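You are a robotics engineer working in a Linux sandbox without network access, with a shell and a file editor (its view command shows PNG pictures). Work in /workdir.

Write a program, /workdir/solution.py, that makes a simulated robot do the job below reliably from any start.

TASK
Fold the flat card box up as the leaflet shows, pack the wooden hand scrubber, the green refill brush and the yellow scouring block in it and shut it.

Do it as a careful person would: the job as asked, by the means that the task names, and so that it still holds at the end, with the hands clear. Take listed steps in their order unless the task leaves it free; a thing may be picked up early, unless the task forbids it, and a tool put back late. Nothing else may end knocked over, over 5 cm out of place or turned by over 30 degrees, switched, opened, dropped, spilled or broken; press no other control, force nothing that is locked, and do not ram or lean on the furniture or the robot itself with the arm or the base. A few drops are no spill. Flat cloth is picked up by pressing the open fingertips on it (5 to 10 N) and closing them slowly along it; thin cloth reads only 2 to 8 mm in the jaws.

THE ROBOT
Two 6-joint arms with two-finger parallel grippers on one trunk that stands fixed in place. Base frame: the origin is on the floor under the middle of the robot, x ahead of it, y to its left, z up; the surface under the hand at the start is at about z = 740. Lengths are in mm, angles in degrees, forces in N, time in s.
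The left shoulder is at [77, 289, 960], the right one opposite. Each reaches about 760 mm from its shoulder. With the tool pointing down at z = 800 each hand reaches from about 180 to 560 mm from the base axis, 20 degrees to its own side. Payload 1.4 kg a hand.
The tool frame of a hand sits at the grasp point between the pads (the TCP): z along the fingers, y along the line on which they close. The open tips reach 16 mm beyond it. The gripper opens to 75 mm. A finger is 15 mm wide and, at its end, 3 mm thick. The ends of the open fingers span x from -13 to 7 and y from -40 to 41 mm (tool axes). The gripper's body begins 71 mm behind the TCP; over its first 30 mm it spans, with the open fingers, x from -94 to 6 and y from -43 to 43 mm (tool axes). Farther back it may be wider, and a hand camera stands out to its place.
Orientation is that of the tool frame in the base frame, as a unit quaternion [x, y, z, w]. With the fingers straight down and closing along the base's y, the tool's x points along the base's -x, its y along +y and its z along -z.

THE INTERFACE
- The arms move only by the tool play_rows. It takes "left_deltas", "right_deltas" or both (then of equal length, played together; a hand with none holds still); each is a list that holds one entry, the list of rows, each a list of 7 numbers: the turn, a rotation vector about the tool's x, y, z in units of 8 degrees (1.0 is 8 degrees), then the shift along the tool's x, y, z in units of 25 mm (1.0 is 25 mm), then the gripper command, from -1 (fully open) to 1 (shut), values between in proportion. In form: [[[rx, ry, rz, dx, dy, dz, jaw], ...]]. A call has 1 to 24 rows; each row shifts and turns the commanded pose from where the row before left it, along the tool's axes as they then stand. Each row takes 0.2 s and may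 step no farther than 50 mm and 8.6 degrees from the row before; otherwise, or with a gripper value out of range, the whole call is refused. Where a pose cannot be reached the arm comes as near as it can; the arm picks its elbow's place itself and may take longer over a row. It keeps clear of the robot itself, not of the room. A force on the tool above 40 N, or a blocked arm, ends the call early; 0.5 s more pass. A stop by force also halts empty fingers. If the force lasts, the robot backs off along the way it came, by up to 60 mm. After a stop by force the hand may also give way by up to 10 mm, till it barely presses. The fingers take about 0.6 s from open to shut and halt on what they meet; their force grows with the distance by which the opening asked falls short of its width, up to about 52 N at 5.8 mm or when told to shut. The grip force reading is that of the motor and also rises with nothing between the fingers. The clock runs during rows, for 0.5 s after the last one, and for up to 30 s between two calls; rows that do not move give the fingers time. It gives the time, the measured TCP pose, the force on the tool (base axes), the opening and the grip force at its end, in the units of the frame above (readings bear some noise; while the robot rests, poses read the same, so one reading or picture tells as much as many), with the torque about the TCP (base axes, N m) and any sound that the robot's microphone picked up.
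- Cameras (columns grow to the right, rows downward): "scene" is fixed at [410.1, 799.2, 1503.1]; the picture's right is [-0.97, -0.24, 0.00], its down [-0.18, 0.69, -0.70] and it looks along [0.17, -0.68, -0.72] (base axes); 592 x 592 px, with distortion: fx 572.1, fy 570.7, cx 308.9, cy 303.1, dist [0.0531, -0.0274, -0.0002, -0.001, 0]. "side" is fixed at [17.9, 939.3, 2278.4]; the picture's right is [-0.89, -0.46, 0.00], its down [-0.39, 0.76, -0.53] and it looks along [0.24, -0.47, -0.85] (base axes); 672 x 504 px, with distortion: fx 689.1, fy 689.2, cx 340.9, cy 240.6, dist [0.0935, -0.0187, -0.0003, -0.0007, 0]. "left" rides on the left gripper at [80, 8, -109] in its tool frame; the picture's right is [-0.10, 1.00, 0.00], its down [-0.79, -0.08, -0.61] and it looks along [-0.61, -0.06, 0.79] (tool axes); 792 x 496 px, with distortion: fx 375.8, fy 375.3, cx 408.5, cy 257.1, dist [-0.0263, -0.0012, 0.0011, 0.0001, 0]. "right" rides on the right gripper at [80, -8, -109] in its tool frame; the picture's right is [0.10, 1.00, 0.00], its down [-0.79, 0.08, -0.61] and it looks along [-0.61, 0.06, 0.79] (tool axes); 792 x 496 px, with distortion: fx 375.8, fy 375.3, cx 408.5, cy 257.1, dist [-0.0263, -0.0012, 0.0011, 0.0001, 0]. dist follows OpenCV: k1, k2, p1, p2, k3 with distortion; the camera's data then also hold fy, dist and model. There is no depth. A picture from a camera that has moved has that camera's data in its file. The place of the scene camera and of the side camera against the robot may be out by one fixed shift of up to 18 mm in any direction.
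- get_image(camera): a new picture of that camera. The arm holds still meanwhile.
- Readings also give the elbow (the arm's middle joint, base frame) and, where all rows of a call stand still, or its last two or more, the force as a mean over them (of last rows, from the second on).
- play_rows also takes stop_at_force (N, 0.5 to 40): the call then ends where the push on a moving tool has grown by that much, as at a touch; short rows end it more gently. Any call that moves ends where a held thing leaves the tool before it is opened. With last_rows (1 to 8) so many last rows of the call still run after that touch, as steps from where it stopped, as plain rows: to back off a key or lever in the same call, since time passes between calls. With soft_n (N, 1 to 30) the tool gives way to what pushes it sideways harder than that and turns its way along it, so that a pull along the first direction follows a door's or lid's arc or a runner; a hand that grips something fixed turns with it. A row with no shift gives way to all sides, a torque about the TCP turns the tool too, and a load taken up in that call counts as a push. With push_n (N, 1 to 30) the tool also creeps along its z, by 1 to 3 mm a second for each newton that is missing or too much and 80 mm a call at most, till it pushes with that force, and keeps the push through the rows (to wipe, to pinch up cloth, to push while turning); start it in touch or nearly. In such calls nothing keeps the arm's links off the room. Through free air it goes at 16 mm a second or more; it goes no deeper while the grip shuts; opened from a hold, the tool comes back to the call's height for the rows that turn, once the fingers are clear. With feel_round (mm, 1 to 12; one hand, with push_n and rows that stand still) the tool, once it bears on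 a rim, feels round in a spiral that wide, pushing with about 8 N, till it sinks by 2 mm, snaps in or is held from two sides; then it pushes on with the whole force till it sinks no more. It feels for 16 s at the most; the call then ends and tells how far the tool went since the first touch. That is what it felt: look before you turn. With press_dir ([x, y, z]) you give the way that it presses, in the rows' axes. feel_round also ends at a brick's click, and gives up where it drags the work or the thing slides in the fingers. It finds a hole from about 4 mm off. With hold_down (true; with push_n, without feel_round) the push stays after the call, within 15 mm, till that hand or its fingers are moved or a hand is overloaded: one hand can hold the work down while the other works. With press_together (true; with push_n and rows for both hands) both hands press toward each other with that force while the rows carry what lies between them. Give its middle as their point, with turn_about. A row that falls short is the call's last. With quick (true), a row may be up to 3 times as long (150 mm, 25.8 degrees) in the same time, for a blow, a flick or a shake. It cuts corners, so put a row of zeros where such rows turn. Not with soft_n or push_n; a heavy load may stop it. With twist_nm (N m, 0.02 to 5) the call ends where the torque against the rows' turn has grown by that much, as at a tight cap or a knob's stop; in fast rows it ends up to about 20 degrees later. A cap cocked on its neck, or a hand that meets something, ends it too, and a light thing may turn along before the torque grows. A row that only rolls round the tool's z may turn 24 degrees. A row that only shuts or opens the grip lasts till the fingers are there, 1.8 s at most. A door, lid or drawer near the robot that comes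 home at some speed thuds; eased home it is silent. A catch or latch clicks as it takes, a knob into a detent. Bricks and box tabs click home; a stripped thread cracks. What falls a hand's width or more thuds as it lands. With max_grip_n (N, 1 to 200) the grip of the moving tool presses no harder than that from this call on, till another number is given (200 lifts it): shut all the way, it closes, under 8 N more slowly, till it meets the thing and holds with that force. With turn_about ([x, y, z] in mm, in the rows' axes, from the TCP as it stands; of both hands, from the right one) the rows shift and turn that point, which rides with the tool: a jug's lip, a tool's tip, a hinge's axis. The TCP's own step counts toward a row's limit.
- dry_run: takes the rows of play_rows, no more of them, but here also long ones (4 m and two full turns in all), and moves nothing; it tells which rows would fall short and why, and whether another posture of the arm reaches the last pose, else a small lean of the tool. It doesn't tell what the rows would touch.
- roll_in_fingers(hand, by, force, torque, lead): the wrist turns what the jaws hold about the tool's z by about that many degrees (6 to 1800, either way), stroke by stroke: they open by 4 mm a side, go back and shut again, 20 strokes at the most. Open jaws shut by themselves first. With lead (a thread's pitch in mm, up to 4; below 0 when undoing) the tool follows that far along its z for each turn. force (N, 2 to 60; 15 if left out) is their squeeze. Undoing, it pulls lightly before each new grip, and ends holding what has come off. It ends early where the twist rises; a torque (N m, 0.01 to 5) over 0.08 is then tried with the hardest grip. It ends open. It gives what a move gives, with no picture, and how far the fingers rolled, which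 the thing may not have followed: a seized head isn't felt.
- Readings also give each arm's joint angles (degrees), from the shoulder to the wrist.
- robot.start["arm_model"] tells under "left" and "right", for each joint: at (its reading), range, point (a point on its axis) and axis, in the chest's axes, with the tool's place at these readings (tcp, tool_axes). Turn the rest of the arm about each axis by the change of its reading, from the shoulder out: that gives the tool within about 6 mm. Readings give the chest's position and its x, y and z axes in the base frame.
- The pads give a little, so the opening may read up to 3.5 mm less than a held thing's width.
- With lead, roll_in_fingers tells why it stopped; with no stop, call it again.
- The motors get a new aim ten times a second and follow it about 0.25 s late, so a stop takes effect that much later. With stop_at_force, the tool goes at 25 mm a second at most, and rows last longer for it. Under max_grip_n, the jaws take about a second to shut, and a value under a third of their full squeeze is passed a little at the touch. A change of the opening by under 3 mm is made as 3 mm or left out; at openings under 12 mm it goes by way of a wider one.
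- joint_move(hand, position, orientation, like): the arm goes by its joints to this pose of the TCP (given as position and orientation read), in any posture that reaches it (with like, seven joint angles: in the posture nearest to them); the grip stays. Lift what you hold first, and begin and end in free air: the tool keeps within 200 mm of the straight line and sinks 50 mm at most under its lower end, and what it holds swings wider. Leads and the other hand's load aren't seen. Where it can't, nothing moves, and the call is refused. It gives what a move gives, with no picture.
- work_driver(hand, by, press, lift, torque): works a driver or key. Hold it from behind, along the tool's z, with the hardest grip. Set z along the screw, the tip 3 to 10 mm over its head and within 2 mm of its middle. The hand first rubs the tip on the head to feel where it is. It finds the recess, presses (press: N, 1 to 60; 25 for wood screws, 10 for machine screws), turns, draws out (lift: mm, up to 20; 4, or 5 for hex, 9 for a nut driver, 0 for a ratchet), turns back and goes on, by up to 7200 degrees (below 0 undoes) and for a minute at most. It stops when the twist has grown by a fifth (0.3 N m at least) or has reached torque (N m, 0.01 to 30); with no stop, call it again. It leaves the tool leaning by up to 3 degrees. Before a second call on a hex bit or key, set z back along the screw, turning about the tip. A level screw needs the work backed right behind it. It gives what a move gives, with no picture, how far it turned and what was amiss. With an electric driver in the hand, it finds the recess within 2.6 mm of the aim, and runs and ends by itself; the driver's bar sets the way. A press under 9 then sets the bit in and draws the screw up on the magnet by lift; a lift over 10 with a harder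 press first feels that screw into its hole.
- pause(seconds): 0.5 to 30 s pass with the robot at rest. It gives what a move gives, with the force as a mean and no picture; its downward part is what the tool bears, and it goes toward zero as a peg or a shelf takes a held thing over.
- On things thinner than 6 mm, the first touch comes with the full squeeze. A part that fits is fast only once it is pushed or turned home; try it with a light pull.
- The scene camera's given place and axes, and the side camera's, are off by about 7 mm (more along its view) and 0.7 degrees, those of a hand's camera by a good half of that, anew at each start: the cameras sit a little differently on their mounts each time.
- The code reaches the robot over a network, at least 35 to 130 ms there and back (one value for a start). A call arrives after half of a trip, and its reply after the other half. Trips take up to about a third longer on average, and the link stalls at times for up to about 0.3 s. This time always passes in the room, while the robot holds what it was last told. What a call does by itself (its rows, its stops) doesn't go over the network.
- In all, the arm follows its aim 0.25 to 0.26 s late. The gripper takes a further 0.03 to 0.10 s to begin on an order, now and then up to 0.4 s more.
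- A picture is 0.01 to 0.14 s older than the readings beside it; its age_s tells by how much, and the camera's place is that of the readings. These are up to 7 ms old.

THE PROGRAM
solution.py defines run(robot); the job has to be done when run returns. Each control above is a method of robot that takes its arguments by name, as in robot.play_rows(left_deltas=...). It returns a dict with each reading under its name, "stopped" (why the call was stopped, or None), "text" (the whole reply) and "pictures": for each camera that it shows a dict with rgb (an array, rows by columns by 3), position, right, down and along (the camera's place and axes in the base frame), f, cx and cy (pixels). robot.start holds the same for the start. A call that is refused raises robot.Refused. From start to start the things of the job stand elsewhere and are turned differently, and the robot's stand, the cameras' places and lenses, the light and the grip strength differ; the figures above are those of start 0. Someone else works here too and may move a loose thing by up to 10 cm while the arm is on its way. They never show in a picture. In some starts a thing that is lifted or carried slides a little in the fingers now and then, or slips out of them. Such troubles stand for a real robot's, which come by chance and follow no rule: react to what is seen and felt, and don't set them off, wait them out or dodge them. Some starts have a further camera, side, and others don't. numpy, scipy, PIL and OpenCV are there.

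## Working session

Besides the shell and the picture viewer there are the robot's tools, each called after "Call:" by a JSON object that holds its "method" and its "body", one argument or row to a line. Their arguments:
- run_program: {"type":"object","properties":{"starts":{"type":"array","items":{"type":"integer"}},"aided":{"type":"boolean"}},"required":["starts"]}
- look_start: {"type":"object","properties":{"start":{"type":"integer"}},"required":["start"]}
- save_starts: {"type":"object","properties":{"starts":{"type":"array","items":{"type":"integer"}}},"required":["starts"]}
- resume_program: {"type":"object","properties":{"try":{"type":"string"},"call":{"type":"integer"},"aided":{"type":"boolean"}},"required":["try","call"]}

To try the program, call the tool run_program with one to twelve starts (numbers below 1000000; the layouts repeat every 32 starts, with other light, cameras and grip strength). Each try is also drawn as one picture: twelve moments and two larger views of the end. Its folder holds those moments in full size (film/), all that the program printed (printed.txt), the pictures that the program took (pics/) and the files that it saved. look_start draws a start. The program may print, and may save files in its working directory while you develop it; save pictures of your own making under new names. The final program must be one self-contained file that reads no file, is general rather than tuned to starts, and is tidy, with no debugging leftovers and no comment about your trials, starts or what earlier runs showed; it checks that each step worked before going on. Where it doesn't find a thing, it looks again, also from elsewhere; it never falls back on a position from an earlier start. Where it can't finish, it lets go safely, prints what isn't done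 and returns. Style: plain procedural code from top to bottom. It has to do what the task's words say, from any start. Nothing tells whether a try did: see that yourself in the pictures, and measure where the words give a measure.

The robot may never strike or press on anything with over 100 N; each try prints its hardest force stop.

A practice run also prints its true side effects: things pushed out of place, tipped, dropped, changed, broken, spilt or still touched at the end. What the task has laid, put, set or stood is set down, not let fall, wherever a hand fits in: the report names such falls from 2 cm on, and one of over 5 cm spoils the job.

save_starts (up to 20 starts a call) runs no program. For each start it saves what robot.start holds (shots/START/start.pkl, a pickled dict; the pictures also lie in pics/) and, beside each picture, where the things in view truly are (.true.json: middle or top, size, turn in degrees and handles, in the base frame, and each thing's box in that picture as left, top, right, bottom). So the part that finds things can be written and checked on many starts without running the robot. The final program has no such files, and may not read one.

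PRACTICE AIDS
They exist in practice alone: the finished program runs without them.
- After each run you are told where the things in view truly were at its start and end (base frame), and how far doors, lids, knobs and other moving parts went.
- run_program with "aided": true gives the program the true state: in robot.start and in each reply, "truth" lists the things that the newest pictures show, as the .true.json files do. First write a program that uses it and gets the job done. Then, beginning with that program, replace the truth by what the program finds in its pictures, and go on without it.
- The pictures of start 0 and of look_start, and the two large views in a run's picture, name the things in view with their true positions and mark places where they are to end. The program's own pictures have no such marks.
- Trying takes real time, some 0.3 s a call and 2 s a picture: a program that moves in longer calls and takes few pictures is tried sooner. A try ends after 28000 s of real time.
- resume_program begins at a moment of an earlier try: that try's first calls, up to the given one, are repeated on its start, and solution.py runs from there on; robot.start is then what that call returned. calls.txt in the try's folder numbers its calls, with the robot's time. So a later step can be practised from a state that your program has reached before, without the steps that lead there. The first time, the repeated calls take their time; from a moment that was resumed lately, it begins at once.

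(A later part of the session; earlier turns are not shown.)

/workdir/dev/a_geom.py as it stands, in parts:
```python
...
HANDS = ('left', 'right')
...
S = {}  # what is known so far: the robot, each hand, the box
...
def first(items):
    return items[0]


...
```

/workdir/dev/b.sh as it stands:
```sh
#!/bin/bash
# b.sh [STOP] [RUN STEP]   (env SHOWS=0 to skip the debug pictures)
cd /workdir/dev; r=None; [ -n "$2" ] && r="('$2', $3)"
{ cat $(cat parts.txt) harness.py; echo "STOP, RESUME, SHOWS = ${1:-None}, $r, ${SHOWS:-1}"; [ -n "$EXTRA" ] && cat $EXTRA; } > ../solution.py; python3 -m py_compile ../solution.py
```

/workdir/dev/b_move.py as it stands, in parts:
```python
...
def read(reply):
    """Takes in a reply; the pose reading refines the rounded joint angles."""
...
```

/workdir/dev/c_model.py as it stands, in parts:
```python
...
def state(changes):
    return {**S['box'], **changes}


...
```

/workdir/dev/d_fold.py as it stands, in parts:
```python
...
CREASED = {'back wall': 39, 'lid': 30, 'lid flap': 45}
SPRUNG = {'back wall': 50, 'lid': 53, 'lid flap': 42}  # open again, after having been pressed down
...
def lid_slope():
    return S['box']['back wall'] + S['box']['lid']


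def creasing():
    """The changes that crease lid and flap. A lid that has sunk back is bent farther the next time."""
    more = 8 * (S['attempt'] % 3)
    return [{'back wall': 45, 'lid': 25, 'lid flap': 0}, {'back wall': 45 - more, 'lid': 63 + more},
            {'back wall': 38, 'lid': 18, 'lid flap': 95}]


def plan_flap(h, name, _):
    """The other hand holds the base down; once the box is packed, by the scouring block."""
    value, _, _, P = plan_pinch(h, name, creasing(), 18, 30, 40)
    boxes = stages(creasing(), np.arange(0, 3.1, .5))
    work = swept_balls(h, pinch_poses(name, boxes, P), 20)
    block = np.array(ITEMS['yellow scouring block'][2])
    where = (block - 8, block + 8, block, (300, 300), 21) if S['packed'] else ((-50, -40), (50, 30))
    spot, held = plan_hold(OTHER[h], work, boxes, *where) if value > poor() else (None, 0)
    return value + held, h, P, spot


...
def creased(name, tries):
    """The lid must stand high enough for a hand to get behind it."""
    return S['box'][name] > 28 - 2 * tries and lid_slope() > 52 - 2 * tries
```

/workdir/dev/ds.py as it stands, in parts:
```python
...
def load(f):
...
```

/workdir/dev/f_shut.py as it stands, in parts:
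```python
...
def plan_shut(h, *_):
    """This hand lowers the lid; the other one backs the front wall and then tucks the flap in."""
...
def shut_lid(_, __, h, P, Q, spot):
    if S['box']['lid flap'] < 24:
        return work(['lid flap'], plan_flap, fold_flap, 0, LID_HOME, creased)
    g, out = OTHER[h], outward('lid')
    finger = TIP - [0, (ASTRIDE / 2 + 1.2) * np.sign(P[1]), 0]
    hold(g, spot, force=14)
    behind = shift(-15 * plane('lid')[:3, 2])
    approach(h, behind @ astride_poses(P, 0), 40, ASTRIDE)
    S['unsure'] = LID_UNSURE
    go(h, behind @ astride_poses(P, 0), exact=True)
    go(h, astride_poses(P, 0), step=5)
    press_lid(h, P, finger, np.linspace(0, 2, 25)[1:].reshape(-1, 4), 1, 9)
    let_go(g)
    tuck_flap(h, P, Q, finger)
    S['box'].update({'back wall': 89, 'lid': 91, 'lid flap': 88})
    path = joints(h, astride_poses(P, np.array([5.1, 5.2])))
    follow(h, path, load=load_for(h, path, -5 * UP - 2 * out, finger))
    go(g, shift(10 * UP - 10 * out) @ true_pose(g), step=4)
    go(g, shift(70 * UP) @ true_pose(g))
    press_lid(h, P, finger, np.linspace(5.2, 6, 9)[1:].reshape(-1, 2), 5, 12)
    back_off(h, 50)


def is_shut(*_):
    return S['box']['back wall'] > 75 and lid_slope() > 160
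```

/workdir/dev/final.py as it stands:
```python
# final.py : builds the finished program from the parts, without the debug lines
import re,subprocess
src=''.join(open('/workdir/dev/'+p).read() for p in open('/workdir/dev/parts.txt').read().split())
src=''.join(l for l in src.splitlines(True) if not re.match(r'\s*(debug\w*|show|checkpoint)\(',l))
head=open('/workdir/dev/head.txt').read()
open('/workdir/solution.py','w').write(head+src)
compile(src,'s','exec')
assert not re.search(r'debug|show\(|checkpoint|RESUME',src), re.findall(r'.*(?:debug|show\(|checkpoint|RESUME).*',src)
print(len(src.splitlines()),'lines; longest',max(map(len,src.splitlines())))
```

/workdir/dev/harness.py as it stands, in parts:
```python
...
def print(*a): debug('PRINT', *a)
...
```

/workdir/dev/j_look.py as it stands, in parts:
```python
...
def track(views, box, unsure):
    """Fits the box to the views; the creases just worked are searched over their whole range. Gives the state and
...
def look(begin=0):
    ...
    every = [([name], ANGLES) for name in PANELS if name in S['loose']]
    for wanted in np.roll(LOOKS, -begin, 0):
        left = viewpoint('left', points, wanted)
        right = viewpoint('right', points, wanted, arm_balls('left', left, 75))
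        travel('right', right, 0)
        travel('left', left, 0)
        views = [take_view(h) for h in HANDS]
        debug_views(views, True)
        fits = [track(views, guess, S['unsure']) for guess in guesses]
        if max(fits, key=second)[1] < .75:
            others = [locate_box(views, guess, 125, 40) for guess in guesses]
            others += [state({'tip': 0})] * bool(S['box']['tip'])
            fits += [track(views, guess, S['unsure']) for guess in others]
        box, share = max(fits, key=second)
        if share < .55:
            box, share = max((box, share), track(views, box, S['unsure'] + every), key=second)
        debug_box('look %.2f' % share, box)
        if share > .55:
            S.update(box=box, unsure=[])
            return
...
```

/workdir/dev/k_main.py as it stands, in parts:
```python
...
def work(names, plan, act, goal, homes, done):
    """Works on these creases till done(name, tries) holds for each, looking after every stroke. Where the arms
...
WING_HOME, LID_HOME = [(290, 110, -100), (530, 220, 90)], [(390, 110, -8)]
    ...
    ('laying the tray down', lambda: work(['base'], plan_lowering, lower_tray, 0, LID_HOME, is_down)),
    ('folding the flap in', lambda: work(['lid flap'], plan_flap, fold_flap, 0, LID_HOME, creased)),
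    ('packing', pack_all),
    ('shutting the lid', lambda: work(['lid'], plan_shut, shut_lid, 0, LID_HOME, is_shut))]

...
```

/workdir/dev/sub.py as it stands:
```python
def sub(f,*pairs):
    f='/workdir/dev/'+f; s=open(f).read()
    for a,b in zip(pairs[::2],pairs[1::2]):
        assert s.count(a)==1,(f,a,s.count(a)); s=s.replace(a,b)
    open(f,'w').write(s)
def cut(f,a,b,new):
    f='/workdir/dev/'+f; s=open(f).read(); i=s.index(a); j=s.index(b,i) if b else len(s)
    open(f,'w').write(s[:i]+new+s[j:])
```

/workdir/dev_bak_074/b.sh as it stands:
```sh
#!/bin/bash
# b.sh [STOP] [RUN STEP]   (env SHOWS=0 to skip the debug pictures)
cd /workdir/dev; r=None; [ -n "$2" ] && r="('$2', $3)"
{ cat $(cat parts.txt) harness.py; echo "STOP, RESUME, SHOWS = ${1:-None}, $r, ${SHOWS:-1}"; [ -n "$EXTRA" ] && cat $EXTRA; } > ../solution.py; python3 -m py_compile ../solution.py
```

```bash
cd /workdir/dev; grep -n "CREASED\|SPRUNG\|LID_UNSURE" *.py | grep -v "^[a-z][0-9]" | head -20; grep -n "def plan_pinch" -B22 -A62 d_fold.py; grep -n "def stages" -A16 *.py | head -40; sed -n '/CHECKPOINT 8/,$p' ../runs/074_start387/log.txt | cut -c1-230 | head -40
```

```text
d_fold.py:613:LID_UNSURE = [(['back wall'], ANGLES[:25]), (['lid'], ANGLES[:25]), (['lid flap'], np.arange(-28, 97, 4))]
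d_fold.py:614:CREASED = {'back wall': 39, 'lid': 30, 'lid flap': 45}
d_fold.py:615:SPRUNG = {'back wall': 50, 'lid': 53, 'lid flap': 42}  # open again, after having been pressed down
d_fold.py:637:        box, S['box'] = S['box'], state({'tip': 0, **CREASED})
d_fold.py:676:    S['unsure'] = LID_UNSURE
d_fold.py:678:    S['box'].update(CREASED)
f_shut.py:77:    S['unsure'] = LID_UNSURE
j_look.py:29:    guesses = [S['box']] + [state(SPRUNG)] * int(S['box']['lid'] > 45)
432-        set_gap(h, 16)
433-        go(h, shift(3 * UP) @ foot, step=5, exact=True)
434-    set_gap(h, 30)
435-    back_off(h, 65)
436-
437-
438-def is_seated(*_):
439-    return S['seated']
440-
441-
442-# ---------------------------------------------------------------- moving a panel, or the box, in a pinch
443-
444-UPRIGHT = 93
445-
446-
447-def pinch_poses(name, boxes, P):
448-    """The fingers on both faces of a panel. The parameters: the tips' distance from its crease, their place along
449-    the crease, the tool's lean along it, and which way round the hand is."""
450-    return (plane(name, boxes) @ shift(vec(P[..., 0], P[..., 1], 0)) @ rz(P[..., 2] - 90) @ rx(90)
451-            @ rz(180 * (P[..., 3] > 0)) @ shift(-TIP))
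452-
453-
454:def plan_pinch(h, name, changes, radius=30, room=45, lean=55):
455-    boxes = stages(changes, np.r_[0, np.linspace(0, len(changes), 3 * len(changes) + 1)])
456-    gaps = np.r_[40, np.full(3 * len(changes) + 1, 3)]
457-    P, value = plan_stroke(h, lambda P: pinch_poses(name, boxes, P), gaps, boxes, (radius, -room, -lean, -1),
458-                           (radius, room, lean, 1), lambda P: (P[:, 1] / 150)**2 + (P[:, 2] / 120)**2, [name])
459-    return value, h, name, P
460-
461-
462-def lead(h, name, P, changes):
463-    """Pinches a panel, takes it through these changes of the box and lets it go."""
464-    away = 55 / cosd(P[2])
465-    approach(h, pinch_poses(name, S['box'], P), away, 40)
466-    go(h, pinch_poses(name, S['box'], P), exact=True)
467-    set_gap(h, 0)
468-    for change in changes:
469-        ends = pinch_poses(name, stages([change], [0, 1]), P)
470-        n = int(max(norm((ends[1] - ends[0])[:3, 3]) / 9, norm(turn_of(inv(ends[0]) @ ends[1])) / 3.5)) + 2
471-        boxes = stages([change], np.arange(1, n + 1) / n)
472-        for part in np.array_split(np.arange(n), n // 8 + 1):
473-            if opening(h) < 1:
474-                raise Setback(f'the {name} is not between the fingers')
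475-            servo(h, pinch_poses(name, boxes, P)[part], most=6, down=2.5, gain=.6)
476-            S['box'] = {key: values[part[-1]] for key, values in boxes.items()}
477-    show('led', h)
478-    unload(h)
479-    set_gap(h, 30)
480-    back_off(h, away)
481-
482-
483-def standing_sides():
484-    return [name for name in SIDES if S['box'][name] > 55]
485-
486-
487-def plan_carry(changes, hands=HANDS):
488-    return max((plan_pinch(h, name, changes) for h in hands for name in standing_sides()), key=first)
489-
490-
491-def carry(changes, h, name, P):
492-    """Moves the box by a side wall. One that is still loose is left upright."""
493-    park(OTHER[h])
494-    if not S['seated']:
495-        changes, S['unsure'] = changes + [{name: UPRIGHT}], [([name], ANGLES[14:25])]
496-    lead(h, name, P, changes)
497-
498-
499-def plan_upright(h, name, _):
500-    return plan_pinch(h, name, [{name: UPRIGHT}])
501-
502-
503-def set_upright(_, __, *how):
504-    """Folding its ears leaves a side leaning outward, and the ears too high for the front wall to roll over them."""
505-    carry([], *how)
506-
507-
508-def is_upright(name, tries):
509-    return tries or S['box'][name] > 86
510-
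511-
512-def placed(places):
513-    return state(dict(zip(PLACE, np.moveaxis(places, -1, 0))))
514-
515-
516-def route_to(goal):
c_model.py:48:def stages(changes, at):
c_model.py-49-    """The states at these places along a chain of changes; place 0 is the present state."""
c_model.py-50-    chain = [S['box']]
c_model.py-51-    for change in changes:
c_model.py-52-        chain.append({**chain[-1], **change})
c_model.py-53-    return {key: np.interp(at, np.arange(len(chain)), [box[key] for box in chain]) for key in S['box']}
c_model.py-54-
c_model.py-55-
c_model.py-56-def blank_pose(box=None):
c_model.py-57-    box = box or S['box']
c_model.py-58-    return shift(vec(box['x'], box['y'], TABLE)) @ rz(box['yaw'])
c_model.py-59-
c_model.py-60-
c_model.py-61-def folded(name, angle):
c_model.py-62-    return CREASES[name] @ ry(-np.asarray(angle, float)) @ inv(CREASES[name])
c_model.py-63-
c_model.py-64-
CHECKPOINT 8 1762.1 real 2218 cpu 145 ['233308', '212572']
== lid 0 left [-1.6  1.   0.3] [  0.    0.1   0.1 -29.8] -0.46
  #62 glance right 51/61 at 386 114 -7 err [-7.7  6.4  0.4]
    holds tip [ -3.8 -90.7   2.5] F [-3. -5. 22.]
  #63 glance left 3/54 at 381 112 -6 err [-13.1   4.5   1.8]
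PRINT the box has moved
  #64 look 0.64 at 393 109 -7 err [-0.8  1.8 -0.2] LS=90 RS=90 LF=80(90) RF=90 LB=91(87) RB=93 FW=90 WT=84(81) IW=96 BW=18(41) LID=71(24) FL=45 LW=94 RW=109(94)
== lid 0 left [-2.3  0.4  0.7] [ -0.1   0.1  -0.1 -30.1] -0.47
  #65 glance right 50/61 at 390 111 -7 err [-3.2  4.1 -0.6]
    holds tip [ 10.4 -88.5   2.4] F [-0. -3. 22.]
  #66 glance left 1/54 at 389 112 -7 err [-4.8 10.7  0.6]
 [k0.3 0.0N] [k0.7 0.0N] [k1.0 0.0N] [k1.3 0.0N] [k1.7 0.0N] [k2.0 0.0N]    lid tip [-0.7 33.4 80.3] F [ 1.  1. -2.]
    k2.25 0.1N back [-0.  -0.3 -0.2] tip [ -0.3 -74.6 109.8] F [ 2.  2. -2.]
    k2.50 0.0N back [-0.  -0.3 -0.4] tip [ -0.2 -71.7 104.2] F [-0.  1. -2.]
    k2.75 0.0N back [-0.  -0.3 -0.3] tip [  1.3 -67.8 102.9] F [0. 0. 0.]
    k3.00 0.0N back [-0.  -0.4 -0.3] tip [  1.1 -65.9  97.6] F [5. 3. 0.]
    k3.25 0.1N back [-0.  -0.3 -0.2] tip [  1.3 -61.4  93.6] F [-0. -1. -2.]
    k3.50 0.0N back [-0.  -0.1 -0.1] tip [  0.9 -60.4  92.5] F [ 2.  1. -0.]
    k3.75 0.0N back [ 0.2 -0.2 -0.1] tip [  1.5 -55.2  90.6] F [ 4.  2. -1.]
    k4.00 0.0N back [ 0.1 -0.2 -0.1] tip [  3.6 -51.   90.6] F [-1. -1. -2.]
    k4.25 0.2N back [0.2 0.  0.3] tip [ -0.1 -54.8  80.8] F [ 1. -0.  3.]
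    k4.50 0.2N back [0.3 0.2 0.5] tip [  0.7 -57.2  73.7] F [ 3.  2. -1.]
    k4.75 0.2N back [0.1 0.1 0.3] tip [  0.2 -57.7  68.6] F [ 0. -0.  1.]
    k5.00 0.0N back [0.  0.2 0.3] tip [ -0.1 -59.4  60.3] F [ 2.  2. -2.]
 [k5.4 1.6N] [k5.6 0.5N] [k5.8 0.4N] [k6.0 0.4N]    lid tip [-1.  27.8 54.9] F [-4. -0.  2.]
  #67 look 0.89 at 392 103 -5 err [-1.7  2.2  0.2] LS=90 RS=90 LF=80(90) RF=90 LB=91(85) RB=93 FW=90 WT=84(81) IW=96 BW=4 LID=11 FL=41 LW=90(93) RW=91
  in place lid -10.65
  place [390 110  -8] -11.06
  place [360 100  -8] -10.73
  place [420 100  -8] -11.09
  place [380 160 -16] -13.11
  place [380 160   0] -11.36
  place [390 110 -24] -14.4
  place [390 110   8] -10.16
  place [410 160  -8] -12.35
  place [360 100 -24] -12.37
  place [360 100   8] -10.19
  route [392.4 102.8  -5.4] [390 110   8] [ 0.6  1.2 -0.5] [30. 31. 31. 31. 33. 30. 30. 29. 30. 30. 29. 25.]
  carry left left side [30.   0.1 -0.  -0.5] 2 -0.0
  #68 glance left 60/62 at 392 103 -5 err [-2.4  2.6  0.2]
```

```bash
cd /workdir; for f in runs/07[014]_start*/log.txt; do echo -n "$f "; grep -B40 "CHECKPOINT 6" $f | grep " look " | tail -1 | grep -o "BW=[^ ]*" | tr '\n' ' '; grep -B40 "CHECKPOINT 7" $f | grep " look " | tail -1 | grep -o "BW=[^ ]* LID=[^ ]* FL=[^ ]*"; echo; done | grep BW | cut -c6-; cat dev/harness.py | head -120
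```

```text
070_start320/log.txt BW=37 
070_start321/log.txt BW=36 
070_start324/log.txt BW=36 
070_start325/log.txt BW=34 
070_start328/log.txt BW=37 
070_start334/log.txt BW=34 
070_start337/log.txt BW=34 
070_start340/log.txt BW=35 
070_start342/log.txt BW=33 
070_start343/log.txt BW=33 
070_start344/log.txt BW=35 
070_start351/log.txt BW=35 
071_start322/log.txt BW=33 BW=39 LID=26 FL=46
071_start323/log.txt BW=34 BW=39 LID=24 FL=45
071_start327/log.txt BW=33 
071_start329/log.txt BW=33 BW=40 LID=28 FL=45
071_start335/log.txt BW=34 BW=38 LID=23 FL=46
071_start336/log.txt BW=34 BW=40 LID=29 FL=45
071_start337/log.txt BW=33 BW=40 LID=28 FL=45
071_start338/log.txt BW=33 BW=38 LID=31 FL=45
071_start344/log.txt BW=32 BW=40 LID=26 FL=43(46)
071_start346/log.txt BW=34 BW=40 LID=31 FL=45
071_start347/log.txt BW=33 BW=36 LID=17 FL=45
071_start369/log.txt BW=34 BW=40 LID=29 FL=46
074_start347/log.txt BW=34 BW=38 LID=22 FL=45
074_start387/log.txt BW=33 BW=9(40) LID=79(24) FL=48(45)
074_start389/log.txt BW=33 BW=40 LID=29 FL=48
074_start391/log.txt BW=33 BW=40 LID=28 FL=45
074_start396/log.txt BW=33 BW=39 LID=30 FL=46
074_start397/log.txt BW=34 BW=41 LID=28 FL=49
074_start401/log.txt BW=33 BW=41 LID=26 FL=46
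074_start403/log.txt BW=34 BW=35 LID=22(18) FL=44
074_start405/log.txt BW=32 BW=36 LID=19 FL=44
074_start409/log.txt BW=35 BW=42 LID=26 FL=45
074_start413/log.txt BW=34 BW=39 LID=26 FL=43

import os, pickle, time, builtins
np.set_printoptions(suppress=True, linewidth=200, precision=1)
ROLL_SHOWS = (3, 4, 5, 6, 7, 8, 9)
MOCK = os.getcwd() == '/tmp/mock'; T0 = time.time(); TRUTH = {}; COUNT = [0]
def debug(*a, **k):
    if MOCK: return builtins.print(*a, **k)
    with open('log.txt', 'a') as f: builtins.print(*a, **k, file=f)
def print(*a): debug('PRINT', *a)
def debug_reply():
    r = S['reply']
    if r.get('heard') or r['stopped'] or 'out of reach' in r['text']:
        debug('  ODD', r.get('heard'), r['stopped'], [l[:150] for l in r['text'].split('\n') if 'out of reach' in l])
        if 'thud' in str(r.get('heard')) or r['stopped'] and 'held thing' not in r['stopped']:
            import traceback
            debug('     ', [f.name for f in traceback.extract_stack()[-7:-2]], *[(np.delete(r[h + '_joint angles'], 2), r[h + '_wrist_force']) for h in HANDS])
def take_picture(camera):
    g = S['robot'].get_image(camera=camera); listen(g)
    if TRUTH.get('t') != S['reply']['t']: TRUTH.clear()
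    TRUTH.update({t['name']: t for t in g.get('truth', [])}, t=S['reply']['t'])
    return g['pictures'][camera]
def saved(): return {k: v for k, v in S.items() if k not in ('robot', 'reply')}
def checkpoint(name):
    r = S['robot'].pause(seconds=.5); read(r)
def debug_resume(robot):
    import glob, re
    runs = [d for d in glob.glob('/workdir/runs/%s*' % RESUME[0]) if MOCK and d.endswith(RESUME[0]) or not MOCK and os.path.exists(d + '/log.txt') and any(abs(float(t) - robot.start['t']) < .3 for t in re.findall('CHECKPOINT %d (\\S+)' % RESUME[1], open(d + '/log.txt').read()))]
    S.update(pickle.load(open('%s/ck_%d.pkl' % (runs[0], RESUME[1]), 'rb'))); S['robot'] = robot; S.setdefault('attempt', 0); S.setdefault('vacant', []); S.setdefault('fallen', {}); S.setdefault('doubted', 0); S.setdefault('packed', RESUME[1] > 7)
    if MOCK: robot.mock_sync(S)
    read(robot.start)
    return RESUME[1]
SHORT = {'left side':'LS','right side':'RS','left front ear':'LF','right front ear':'RF','left back ear':'LB','right back ear':'RB','front wall':'FW','wall top':'WT','inner wall':'IW','back wall':'BW','lid':'LID','lid flap':'FL','left lid wing':'LW','right lid wing':'RW'}
def true_box(T, box):
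    now = {n: T['flat card box ' + n]['now'] for n in SHORT if 'flat card box ' + n in T}
    seen = {n: T[k]['centre'] for n in PANELS for k in ['flat card box' + (' ' + n) * (n != 'base')] if k in T}
    if len(seen) < 3: return None, now
    K = PLACE + ('tip',) * bool(box['tip']); x0 = np.array([box[k] for k in K], float)
    def f(x):
        Ps = panel_poses({**box, **now, **dict(zip(K, x))})
        return np.concatenate([apply(Ps[n], [*(np.min(PANELS[n][3], 0) + np.max(PANELS[n][3], 0)) / 2, 1.5]) - c for n, c in seen.items()] + [(x - x0) * .01])
    return dict(zip(K, least_squares(f, x0, loss='soft_l1').x)), now
def debug_box(tag, box, angles=True):
    p, now = true_box(TRUTH, box)
    o = '  #%d %s at %.0f %.0f %.0f' % (COUNT[0], tag, *[box[k] for k in PLACE])
    if p: o += ' err %s' % np.array([box[k] - p[k] for k in p])
    if angles: o += ' ' + ' '.join('%s=%.0f' % (SHORT[n], box[n]) + ('(%.0f)' % now[n] if n in now and abs(now[n] - box[n]) > 2.5 else '') for n in SHORT if abs(box[n]) > .5 or abs(now.get(n, 0)) > 2.5)
    debug(o)
def debug_tight(h, clear, wanted):
    if (clear - wanted).min() < -8: debug('TRAVEL tight', h, clear[::2].round())
_start_up = start_up
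def start_up(robot):
    n = debug_resume(robot) if RESUME else _start_up(robot) or checkpoint('0') or 0
    STEPS[:] = [(name, lambda step=step, i=i: (step(), checkpoint(str(i + 1)))) for i, (name, step) in enumerate(STEPS)][n:STOP]
def debug_views(views, worked):
    COUNT[0] += 1
    if MOCK: return
    V = [dict({k: x for k, x in v.items() if k not in ('rgb', 'light', 'warm', 'tone', 'open')}, png=cv2.imencode('.png', v['rgb'])[1]) for v in views]
    pickle.dump(dict(S={k: v for k, v in saved().items() if k != 'clutter'}, views=V, worked=worked, truth=dict(TRUTH)), open('v%03d.pkl' % COUNT[0], 'wb'))
def show(tag, h=None, tip=TIP, cam=None):
    o = '    ' + tag
    if cam and SHOWS and not MOCK:
        pic = take_picture(cam); COUNT[0] += 1
        cv2.imwrite('s%03d_%s.png' % (COUNT[0], tag.split()[0]), pic['rgb'][..., ::-1])
        p, now = true_box(TRUTH, S['box'])
        if p: o += ' err %s' % np.array([S['box'][k] - p[k] for k in p])
        o += ' ' + ' '.join('%s=%.0f' % (SHORT[n], v) for n, v in now.items() if abs(v - S['box'][n]) > 2.5)
        if h and tag[0] == 'k' and 'inner wall' in now and not S['seated']:
            X = apply(inv(plane('inner wall', state(now))) @ true_pose(h), [TIP + [0, s * opening(h) / 2, 0] for s in (1, -1)])
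            o += ' r,off %s' % X[X[:, 2].argmin() if opening(h) < 3 else np.abs(X[:, 2]).argmin(), ::2]
    if h: o += ' tip %s F %s' % (apply(inv(blank_pose()) @ true_pose(h), tip).round(1), (blank_pose()[:3, :3].T @ np.array(S['reply'][h + '_wrist_force'])).round(0))
    debug(o)
```

```bash
cd /workdir/dev; cat > ed.py <<'EOF'
from sub import *
sub('j_look.py', """        fits = [track(views, guess, S['unsure']) for guess in guesses]
""", """        fits = [track(views, guess, S['unsure']) for guess in guesses]
        if 'lid' in S['loose']:
            fits += [track(views, state(usual), []) for usual in (CREASED, SPRUNG)]
""")
sub('d_fold.py', '''    """The changes that crease lid and flap. A lid that has sunk back is bent farther the next time."""
    more = 8 * (S['attempt'] % 3)
    return [{'back wall': 45, 'lid': 25, 'lid flap': 0}, {'back wall': 45 - more, 'lid': 63 + more},
            {'back wall': 38, 'lid': 18, 'lid flap': 95}]
''', '''    """The changes that crease lid and flap. A lid that has sunk back is bent farther the next time, and a back wall
    that lies low is raised first."""
    more = 8 * (S['attempt'] % 3)
    raising = [{'back wall': 88, 'lid': 15, 'lid flap': 0}] * int(S['box']['back wall'] < 25)
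    return raising + [{'back wall': 45, 'lid': 25, 'lid flap': 0}, {'back wall': 45 - more, 'lid': 63 + more},
                      {'back wall': 38, 'lid': 18, 'lid flap': 95}]
''', "np.arange(0, 3.1, .5))", "np.arange(0, len(creasing()) + .1, .5))",
'''    return S['box'][name] > 28 - 2 * tries and lid_slope() > 52 - 2 * tries
''', '''    return S['box'][name] > 28 - 2 * tries and lid_slope() > 52 - 2 * tries


def crease_lid():
    work(['lid flap'], plan_flap, fold_flap, 0, LID_HOME, creased)
''')
sub('f_shut.py', """    if S['box']['lid flap'] < 24:
        return work(['lid flap'], plan_flap, fold_flap, 0, LID_HOME, creased)
""", "", """    return S['box']['back wall'] > 75 and lid_slope() > 160
""", '''    return S['box']['back wall'] > 75 and lid_slope() > 160


def is_slack():
    return S['box']['lid flap'] < 24 or lid_slope() < 42


def shut_box():
    """A lid that has sunk back, or a flap that has come straight, is creased anew first."""
    work(['lid'], lambda h, *_: (0,) if is_slack() else plan_shut(h),
         lambda *how: crease_lid() if is_slack() else shut_lid(*how), 0, LID_HOME, is_shut)
''')
sub('k_main.py', "lambda: work(['lid flap'], plan_flap, fold_flap, 0, LID_HOME, creased))", "crease_lid)",
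 "lambda: work(['lid'], plan_shut, shut_lid, 0, LID_HOME, is_shut))]", "shut_box)]")
EOF
python3 ed.py; grep -n "^GOOD\|def poor" -A3 *.py | head; grep -n "#67 look" -B3 -A1 ../runs/074_start387/log.txt | cut -c1-100; sed -n '955,1100p' ../runs/074_start387/calls.txt | grep -n "get_image" ; cat ds.py
```

```text
d_fold.py:5:GOOD = -1.  # the value of a plan that is good enough as the box lies
d_fold.py-6-
d_fold.py-7-
d_fold.py:8:def poor():
d_fold.py-9-    """The value below which a plan is not tried; it sinks with each attempt that has come to nothing."""
d_fold.py-10-    return -2 - S['attempt'] / 8
d_fold.py-11-
293-    k4.75 0.2N back [0.1 0.1 0.3] tip [  0.2 -57.7  68.6] F [ 0. -0.  1.]
294-    k5.00 0.0N back [0.  0.2 0.3] tip [ -0.1 -59.4  60.3] F [ 2.  2. -2.]
295- [k5.4 1.6N] [k5.6 0.5N] [k5.8 0.4N] [k6.0 0.4N]    lid tip [-1.  27.8 54.9] F [-4. -0.  2.]
296:  #67 look 0.89 at 392 103 -5 err [-1.7  2.2  0.2] LS=90 RS=90 LF=80(90) RF=90 LB=91(85) RB=93 F
297-  in place lid -10.65
4:958 1773.6 s get_image
12:966 1785.6 s get_image
20:974 1801.7 s get_image
21:975 1801.8 s get_image
23:977 1809.5 s get_image
28:982 1819.1 s get_image
105:1059 1921.3 s get_image
106:1060 1921.4 s get_image
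109:1063 1940.8 s get_image
125:1079 1971.8 s get_image
126:1080 1971.9 s get_image
131:1085 1979.8 s get_image
132:1086 1979.9 s get_image
137:1091 1994.8 s get_image
138:1092 1994.9 s get_image
143:1097 2010.1 s get_image
144:1098 2010.2 s get_image
exec(open('/workdir/dev/off.py').read())
import glob
SHORT = {'left side':'LS','right side':'RS','left front ear':'LF','right front ear':'RF','left back ear':'LB','right back ear':'RB','front wall':'FW','wall top':'WT','inner wall':'IW','back wall':'BW','lid':'LID','lid flap':'FL','left lid wing':'LW','right lid wing':'RW'}
def load(f):
    d=pickle.load(open(f,'rb')); S.update(d['S']); S['clutter']=[]
    S['reply']={h+'_finger_gap':S[h]['gap'] for h in HANDS}
    V=[]
    for v in d['views']:
        v=dict(v,rgb=cv2.imdecode(v['png'],1)); V.append(make_view(v,v['pose']))
    now={n:d['truth']['flat card box '+n]['now'] for n in SHORT if 'flat card box '+n in d['truth']}
    return V,now,d
```

```bash
cd /workdir/dev; cat allmock.sh; cat mk.sh; cat mock2.py | head -60; cat off.py
```

```text
#!/bin/bash
# allmock.sh [layouts] : kinematic dry runs from the synthetic checkpoints
mkdir -p /tmp/mk; cp /workdir/solution.py /tmp/mk/solution.py
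echo ${@:-$(seq 0 31)} | tr ' ' '\n' | xargs -P 2 -I{} sh -c 'OPENBLAS_NUM_THREADS=1 SOL=/tmp/mk/solution.py nice -n 15 python3 /workdir/dev/mock2.py syn_start{} 0 > /tmp/mk/{}.txt 2>&1'
#!/bin/bash
cd /workdir/dev; cat "$@" > ../solution.py; python3 -m py_compile ../solution.py
# mock2.py RUN STEP : kinematic dry test of the steps after a checkpoint, every stroke assumed to work
import sys,os,time
sys.path.insert(0,'/workdir/dev')
from mock import Mock
os.makedirs('/tmp/mock',exist_ok=True); os.chdir('/tmp/mock')
g={}; exec(open(os.environ.get('SOL','/workdir/solution.py')).read(),g); S=g['S']
g['RESUME']=(sys.argv[1],int(sys.argv[2])); g['SHOWS']=0; g['STOP']=None
g['show']=lambda *a,**k:None; g['checkpoint']=lambda n:print('CHECK',n,'cpu %.0f'%time.process_time(),'rows',m.rows)
dbg=g['debug']; g['debug']=lambda *a,**k:None if k else dbg(*a)
m=Mock(int(sys.argv[1].split('start')[1])%32,g)
held=[0]
pr=m.play_rows
def play(**k):
    r=pr(**k)
    for h in g['HANDS']:
        if h+'_deltas' in k: r[h+'_finger_gap']=max(r[h+'_finger_gap'],held[0])
    return r
m.play_rows=play
def wrap(name,gap=0,after=None):
    f=g[name]
    def w(*a,**k):
        held[0]=gap(*a) if callable(gap) else gap
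        try: r=f(*a,**k)
        finally: held[0]=0
        if after: after(*a)
        return r
    g[name]=w
def look():
    S['loose'].update(n for names,_ in S['unsure'] for n in names); S['unsure']=[]
    for h in g['HANDS']: g['park'](h)
g['look']=look
g['approach']=lambda h,T,d,gap:g['travel'](h,g['joints'](h,g['stand_off'](h,T,d)),gap)
g['find_item']=lambda *a:[]; g['spot_item']=lambda v,n,w=0:(.9,S[n]); g['take_view']=lambda h:dict(pose=g['true_pose'](h)@S[h]['mount'])
wrap('lead',2); wrap('pack',lambda name,*a:g['ITEMS'][name][1])
wrap('fold_side',0,lambda name,*a:S['box'].update({name:88}))
wrap('fold_ear',0,lambda name,*a:S['box'].update({name:89,g['PANELS'][name][0]:74}))
wrap('seat_tabs',9,lambda *a:(S['box'].update(g['SEATED']),S.update(seated=True)))
g['run'](m)
import pickle,sys,time,builtins
debug=lambda *a,**k:builtins.print(*a,**k)
show=debug_reply=debug_views=debug_box=checkpoint=lambda *a,**k:None
exec(''.join(open('/workdir/dev/'+f).read() for f in open('/workdir/dev/parts.txt').read().split()+['draw.py']))
np.set_printoptions(suppress=True,precision=1,linewidth=200)
for h in HANDS: S[h]=dict(cal=np.zeros(12),q=np.array([-30,0,95,70,90,0.]),gap=0,load=np.zeros(6))
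S.update(attempt=0,clutter=[],edge=0,clicks=0,loose=set(),unsure=[],reply={h+'_finger_gap':0 for h in HANDS})
FLAT={n:0. for n in PANELS if n!='base'}
S['box']=dict(x=400.,y=105.,yaw=-95.,tip=0.,**FLAT)
TRAY={**{n:90. for n in PANELS if 'side' in n or 'ear' in n},'front wall':90,'wall top':85,'inner wall':94}
```

```bash
cd /workdir/dev; SHOWS=0 ./b.sh
cat > t20.py <<'EOF'
exec(open('/workdir/dev/ds.py').read())
V,now,d=load('/workdir/runs/074_start387/v067.pkl')
S['box'].update({'back wall':4,'lid':11,'lid flap':41,'x':392,'y':103,'yaw':-5})
print(is_slack(), creasing())
for h in HANDS: print(h, plan_flap(h,'lid flap',0)[:3])
import re
for f in ['074_start387/v058','074_start387/v064','074_start387/v067']+[sorted(glob.glob('/workdir/runs/074_start%d/v*.pkl'%s))[-1][14:-4] for s in (347,389,391,396,397,401,403)]:
    V,now,d=load('/workdir/runs/%s.pkl'%f)
    S['loose'].update(name for names, _ in S['unsure'] for name in names)
    guesses = [S['box']] + [state(SPRUNG)] * int(S['box']['lid'] > 45)
    fits = [track(V, g, S['unsure']) for g in guesses]+[track(V, state(u), []) for u in (CREASED, SPRUNG)]
    print(f,[round(now.get(n,-1)) for n in CREASED],[('%.2f'%s,[round(b[n]) for n in CREASED]) for b,s in fits])
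EOF
(OPENBLAS_NUM_THREADS=1 timeout 200 python3 t20.py &
OPENBLAS_NUM_THREADS=1 timeout 200 ./allmock.sh 3; wait); grep -c CHECK /tmp/mk/3.txt; tail -3 /tmp/mk/3.txt
```

```text
True [{'back wall': 88, 'lid': 15, 'lid flap': 0}, {'back wall': 45, 'lid': 25, 'lid flap': 0}, {'back wall': 37, 'lid': 71}, {'back wall': 38, 'lid': 18, 'lid flap': 95}]
left (np.float64(-1.015500885968637), 'left', array([18. , -1.1, 14.6,  1. ]))
right (np.float64(-79.69702065675676), 'right', array([18. , -1.8, 40. ,  0.3]))
074_start387/v058 [40, 24, 45] [('0.68', [8, 80, 47]), ('0.92', [37, 27, 44]), ('0.46', [47, 55, 42])]
074_start387/v064 [41, 24, 45] [('0.64', [18, 71, 45]), ('0.50', [46, 52, 42]), ('0.94', [38, 26, 44]), ('0.50', [46, 52, 42])]
074_start387/v067 [5, -1, -1] [('0.73', [94, 93, 72]), ('0.89', [4, 11, 41]), ('0.54', [31, 26, 48]), ('0.57', [50, 51, 42])]
074_start347/v067 [88, 95, 85] [('0.88', [86, 95, 56]), ('0.97', [89, 87, 61]), ('0.43', [41, 24, 41]), ('0.51', [48, 53, 43])]
074_start389/v059 [88, 95, 85] [('0.91', [87, 95, 68]), ('0.87', [86, 88, 60]), ('0.34', [44, 26, 39]), ('0.41', [55, 43, 42])]
074_start391/v059 [88, 94, 86] [('0.97', [87, 94, 72]), ('0.88', [86, 94, 41]), ('0.42', [38, 31, 38]), ('0.47', [51, 52, 42])]
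074_start396/v054 [88, 95, 85] [('0.93', [86, 95, 70]), ('0.94', [87, 95, 68]), ('0.48', [42, 35, 38]), ('0.50', [51, 53, 42])]
074_start397/v050 [88, 95, 85] [('0.92', [87, 95, 60]), ('0.92', [87, 95, 88]), ('0.42', [41, 30, 44]), ('0.44', [60, 39, 42])]
074_start401/v081 [88, 94, 86] [('0.66', [86, 94, 66]), ('0.52', [87, 48, 98]), ('0.30', [34, 35, 48]), ('0.30', [56, 37, 42])]
074_start403/v059 [-1, 95, 85] [('0.97', [88, 94, 72]), ('0.97', [88, 94, 70]), ('0.40', [32, 36, 50]), ('0.46', [49, 52, 42])]
9
CHECK 8 cpu 84 rows 4609
== lid 0 left [-5.4  0.1  0.1] [  0.    0.1   0.1 -29.8] -0.49
CHECK 9 cpu 86 rows 4966
```

```bash
cd /workdir/dev; python3 final.py; python3 astcheck.py; cp ../solution.py ../solution_075.py; rm -rf ../dev_bak_075; cp -r ../dev ../dev_bak_075; grep -n -i -E "truth|open\(|pickle|start [0-9]|trial" ../solution.py | head; head -30 ../solution.py
```

```text
2371 lines; longest 120
unused globals ['run', '_']
"""Folds the flat card box, packs the three things in it and shuts it.

The hand cameras first look at the flat blank from many postures, which gives each arm's errors. From then on a model
of the box is fitted to pictures after every stroke, and each stroke is planned on that model: one hand holds the card
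down, the other one folds. Where the arms can't reach a crease, the box is slid to where they can.
"""
import cv2
import numpy as np
from scipy.ndimage import binary_closing, binary_fill_holes, binary_opening, distance_transform_edt, map_coordinates
from scipy.optimize import least_squares
from scipy.spatial.distance import cdist
from scipy.spatial.transform import Rotation

HANDS = ('left', 'right')
SIDE = {'left': 1, 'right': -1}
OTHER = {'left': 'right', 'right': 'left'}
TABLE = 740.
S = {}  # what is known so far: the robot, each hand, the box


class Setback(Exception):
    """A step did not work."""


# ---------------------------------------------------------------- poses (4 x 4, any batch shape)

def vec(*parts):
    return np.stack(np.broadcast_arrays(*[np.asarray(p, float) for p in parts]), -1)
```

Call:
{"method": "run_program", "body": {
  "starts": [419,422,425,428,431,434,437,440,443,446,449,452]
}}

```text
start 419: the program ran to its end; ended at 1969 s after 1155 calls; force stops 0; side effects: none; picture: runs/075_start419/film.png
truly, at the start (base frame, mm): flat card box middle [431.0, 230.0, 741.0], turned -43.0 degrees; wooden hand scrubber middle [357.0, -82.0, 754.0], turned -102.0 degrees; flat card box inside top [432.0, 232.0, 743.0], turned -43.0 degrees; green refill brush middle [438.0, -109.0, 754.0], turned 74.0 degrees; yellow scouring block middle [520.0, -130.0, 754.0], turned -109.0 degrees; grey order tray middle [439.0, -106.0, 746.0], turned -106.0 degrees; flat card box left front ear middle [271.0, 239.0, 741.0], turned to -0.0 degrees (shut 90.0, open 0.0); flat card box front wall middle [360.0, 155.0, 741.0], turned to -0.0 degrees (shut 90.0, open 0.0); flat card box wall top middle [340.0, 133.0, 741.0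], turned to -0.0 degrees (shut 90.0, open 0.0); flat card box left side middle [340.0, 314.0, 741.0], turned to 0.0 degrees (shut 90.0, open 0.0); flat card box inner wall middle [320.0, 111.0, 741.0], turned to 0.0 degrees (shut 90.0, open 0.0); flat card box right front ear middle [451.0, 71.0, 741.0], turned to -0.0 degrees (shut 90.0, open 0.0); flat card box left back ear middle [410.0, 389.0, 741.0], turned to 0.0 degrees (shut 90.0, open 0.0); flat card box back wall middle [501.0, 306.0, 741.0], turned to -0.0 degrees (shut 90.0, open 0.0); flat card box right side middle [521.0, 146.0, 741.0], turned to 0.0 degrees (shut 90.0, open 0.0); flat card box right back ear middle [591.0, 222.0, 741.0], turned to 0.0 degrees (shut 90.0, open 0.0)
truly, at the end (base frame, mm): flat card box middle [380.0, 86.0, 742.0], turned 0.0 degrees; wooden hand scrubber middle [357.0, -82.0, 754.0], turned -102.0 degrees; flat card box inside top [380.0, 88.0, 743.0], turned 0.0 degrees; green refill brush middle [438.0, -109.0, 754.0], turned 74.0 degrees; yellow scouring block middle [520.0, -130.0, 754.0], turned -109.0 degrees; flat card box inner wall middle [380.0, -14.0, 815.0], turned to 1.4 degrees (shut 90.0, open 0.0); flat card box left back ear middle [306.0, 163.0, 775.0], turned to 84.6 degrees (shut 90.0, open 0.0); flat card box left side middle [277.0, 87.0, 767.0], turned to 75.0 degrees (shut 90.0, open 0.0); flat card box wall top middle [380.0, -22.0, 787.0], turned to 52.4 degrees (shut 90.0, open 0.0); flat card box left front ear middle [305.0, 13.0, 775.0], turned to 88.3 degrees (shut 90.0, open 0.0); flat card box front wall middle [380.0, -6.0, 763.0], turned to 52.2 degrees (shut 90.0, open 0.0); flat card box back wall middle [381.0, 190.0, 742.0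], turned to 0.0 degrees (shut 90.0, open 0.0); flat card box right back ear middle [448.0, 160.0, 768.0], turned to 89.2 degrees (shut 90.0, open 0.0); flat card box right front ear middle [447.0, 12.0, 768.0], turned to 88.9 degrees (shut 90.0, open 0.0); flat card box left lid wing middle [270.0, 292.0, 742.0], turned to 0.1 degrees (shut 90.0, open 0.0); grey order tray middle [439.0, -106.0, 746.0], turned -106.0 degrees
truly, parts that move: flat card box left front ear turns from 90 (shut) to 0 (open) degrees: -0 at the start, -0 to 155.6 on the way, 88.3 at the end; flat card box front wall turns from 90 (shut) to 0 (open) degrees: -0 at the start, -0 to 91.2 on the way, 52.2 at the end; flat card box wall top turns from 90 (shut) to 0 (open) degrees: -0 at the start, -0 to 89.7 on the way, 52.4 at the end; flat card box left side turns from 90 (shut) to 0 (open) degrees: 0 at the start, 0 to 128.4 on the way, 75 at the end; flat card box inner wall turns from 90 (shut) to 0 (open) degrees: 0 at the start, -1.5 to 10.8 on the way, 1.4 at the end; flat card box right front ear turns from 90 (shut) to 0 (open) degrees: -0 at the start, -54.1 to 163 on the way, 88.9 at the end; flat card box left back ear turns from 90 (shut) to 0 (open) degrees: 0 at the start, 0 to 158.5 on the way, 84.6 at the end; flat card box back wall turns from 90 (shut) to 0 (open) degrees: -0 at the start, -1.1 to 1.3 on the way, 0 at the end
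the right hand is far off its path
the right hand is far off its path
the right hand is far off its path
the right hand is far off its path
the right hand is far off its path
the right hand is far off its path
the right hand is far off its path
the right hand is far off its path
the right hand is far off its path
the front wall could not be folded. Not done: rolling the front wall, folding the back wall and the wings, laying the tray down, folding the flap in, packing, shutting the lid

start 422: the program ran to its end; ended at 1837 s after 1006 calls; force stops 1, the hardest at 40 N; side effects: none; picture: runs/075_start422/film.png
truly, at the start (base frame, mm): flat card box middle [534.0, 69.0, 741.0], turned 44.0 degrees; wooden hand scrubber middle [576.0, -315.0, 754.0], turned 80.0 degrees; flat card box inside top [532.0, 70.0, 743.0], turned 44.0 degrees; green refill brush middle [495.0, -292.0, 754.0], turned -104.0 degrees; yellow scouring block middle [411.0, -275.0, 754.0], turned 73.0 degrees; flat card box left back ear middle [374.0, 56.0, 741.0], turned to 0.0 degrees (shut 90.0, open 0.0); flat card box left lid wing middle [310.0, 136.0, 741.0], turned to 0.0 degrees (shut 90.0, open 0.0); flat card box left side middle [446.0, -17.0, 741.0], turned to 0.0 degrees (shut 90.0, open 0.0); flat card box lid middle [393.0, 213.0, 741.0], turned to 0.0 degrees (shut 90.0, open 0.0); flat card box back wall middle [461.0, 143.0, 741.0], turned to -0.0 degrees (shut 90.0, open 0.0); flat card box lid flap middle [327.0, 279.0, 741.0], turned to 0.0 degrees (shut 90.0, open 0.0); flat card box left front ear middle [518.0, -90.0, 741.0], turned to -0.0 degrees (shut 90.0, open 0.0); flat card box right lid wing middle [471.0, 294.0, 741.0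], turned to 0.0 degrees (shut 90.0, open 0.0); flat card box front wall middle [606.0, -5.0, 741.0], turned to -0.0 degrees (shut 90.0, open 0.0); flat card box right back ear middle [550.0, 228.0, 741.0], turned to 0.0 degrees (shut 90.0, open 0.0); flat card box wall top middle [627.0, -26.0, 741.0], turned to -0.0 degrees (shut 90.0, open 0.0)
truly, at the end (base frame, mm): flat card box middle [381.0, 119.0, 741.0], turned -5.0 degrees; wooden hand scrubber middle [411.0, 93.0, 753.0], turned 176.0 degrees; flat card box inside top [381.0, 121.0, 743.0], turned -5.0 degrees; green refill brush middle [409.0, 152.0, 753.0], turned 22.0 degrees; yellow scouring block middle [336.0, 128.0, 753.0], turned 86.0 degrees; flat card box wall top middle [375.0, 46.0, 795.0], turned to 82.0 degrees (shut 90.0, open 0.0); flat card box inner wall middle [375.0, 50.0, 769.0], turned to 97.1 degrees (shut 90.0, open 0.0); flat card box front wall middle [374.0, 43.0, 768.0], turned to 89.5 degrees (shut 90.0, open 0.0); flat card box left front ear middle [308.0, 52.0, 768.0], turned to 89.6 degrees (shut 90.0, open 0.0); flat card box lid flap middle [375.0, 54.0, 766.0], turned to 84.9 degrees (shut 90.0, open 0.0); flat card box lid middle [382.0, 126.0, 791.0], turned to 94.8 degrees (shut 90.0, open 0.0); flat card box right front ear middle [442.0, 40.0, 768.0], turned to 89.6 degrees (shut 90.0, open 0.0); flat card box left back ear middle [321.0, 198.0, 768.0], turned to 89.5 degrees (shut 90.0, open 0.0); flat card box left lid wing middle [291.0, 132.0, 771.0], turned to 94.3 degrees (shut 90.0, open 0.0); flat card box left side middle [285.0, 127.0, 768.0], turned to 90.1 degrees (shut 90.0, open 0.0); flat card box back wall middle [388.0, 196.0, 768.0], turned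 to 87.8 degrees (shut 90.0, open 0.0)
truly, parts that move: flat card box left back ear turns from 90 (shut) to 0 (open) degrees: 0 at the start, -43.5 to 164.1 on the way, 89.5 at the end; flat card box left lid wing turns from 90 (shut) to 0 (open) degrees: 0 at the start, 0 to 168.6 on the way, 94.3 at the end; flat card box left side turns from 90 (shut) to 0 (open) degrees: 0 at the start, 0 to 150.8 on the way, 90.1 at the end; flat card box lid turns from 90 (shut) to 0 (open) degrees: 0 at the start, -0.6 to 94.8 on the way, 94.8 at the end; flat card box back wall turns from 90 (shut) to 0 (open) degrees: -0 at the start, -1.2 to 90.5 on the way, 87.8 at the end; flat card box lid flap turns from 90 (shut) to 0 (open) degrees: 0 at the start, -1 to 117.4 on the way, 84.9 at the end; flat card box left front ear turns from 90 (shut) to 0 (open) degrees: -0 at the start, -43.6 to 163.2 on the way, 89.6 at the end; flat card box right lid wing turns from 90 (shut) to 0 (open) degrees: 0 at the start, 0 to 169.7 on the way, 93.3 at the end
the right hand is far off its path
the right hand is far off its path

start 425: the program ran to its end; ended at 1825 s after 1040 calls; force stops 0; side effects: none; picture: runs/075_start425/film.png
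truly, at the start (base frame, mm): flat card box middle [371.0, 196.0, 741.0], turned -87.0 degrees; wooden hand scrubber middle [485.0, -87.0, 754.0], turned 104.0 degrees; flat card box inside top [372.0, 196.0, 743.0], turned -87.0 degrees; green refill brush middle [400.0, -99.0, 754.0], turned -80.0 degrees; yellow scouring block middle [317.0, -116.0, 754.0], turned 97.0 degrees; flat card box front wall middle [267.0, 192.0, 741.0], turned to -0.0 degrees (shut 90.0, open 0.0); flat card box wall top middle [238.0, 190.0, 741.0], turned to -0.0 degrees (shut 90.0, open 0.0); flat card box inner wall middle [208.0, 189.0, 741.0], turned to -0.0 degrees (shut 90.0, open 0.0); flat card box right front ear middle [274.0, 69.0, 741.0], turned to -0.0 degrees (shut 90.0, open 0.0); flat card box right side middle [376.0, 73.0, 741.0], turned to -0.0 degrees (shut 90.0, open 0.0); flat card box left front ear middle [263.0, 315.0, 741.0], turned to -0.0 degrees (shut 90.0, open 0.0); flat card box left side middle [365.0, 319.0, 741.0], turned to -0.0 degrees (shut 90.0, open 0.0); flat card box back wall middle [474.0, 201.0, 741.0], turned to -0.0 degrees (shut 90.0, open 0.0); flat card box right back ear middle [479.0, 78.0, 741.0], turned to 0.0 degrees (shut 90.0, open 0.0); flat card box left back ear middle [468.0, 324.0, 741.0], turned to 0.0 degrees (shut 90.0, open 0.0); flat card box lid middle [572.0, 205.0, 741.0], turned to 0.0 degrees (shut 90.0, open 0.0)
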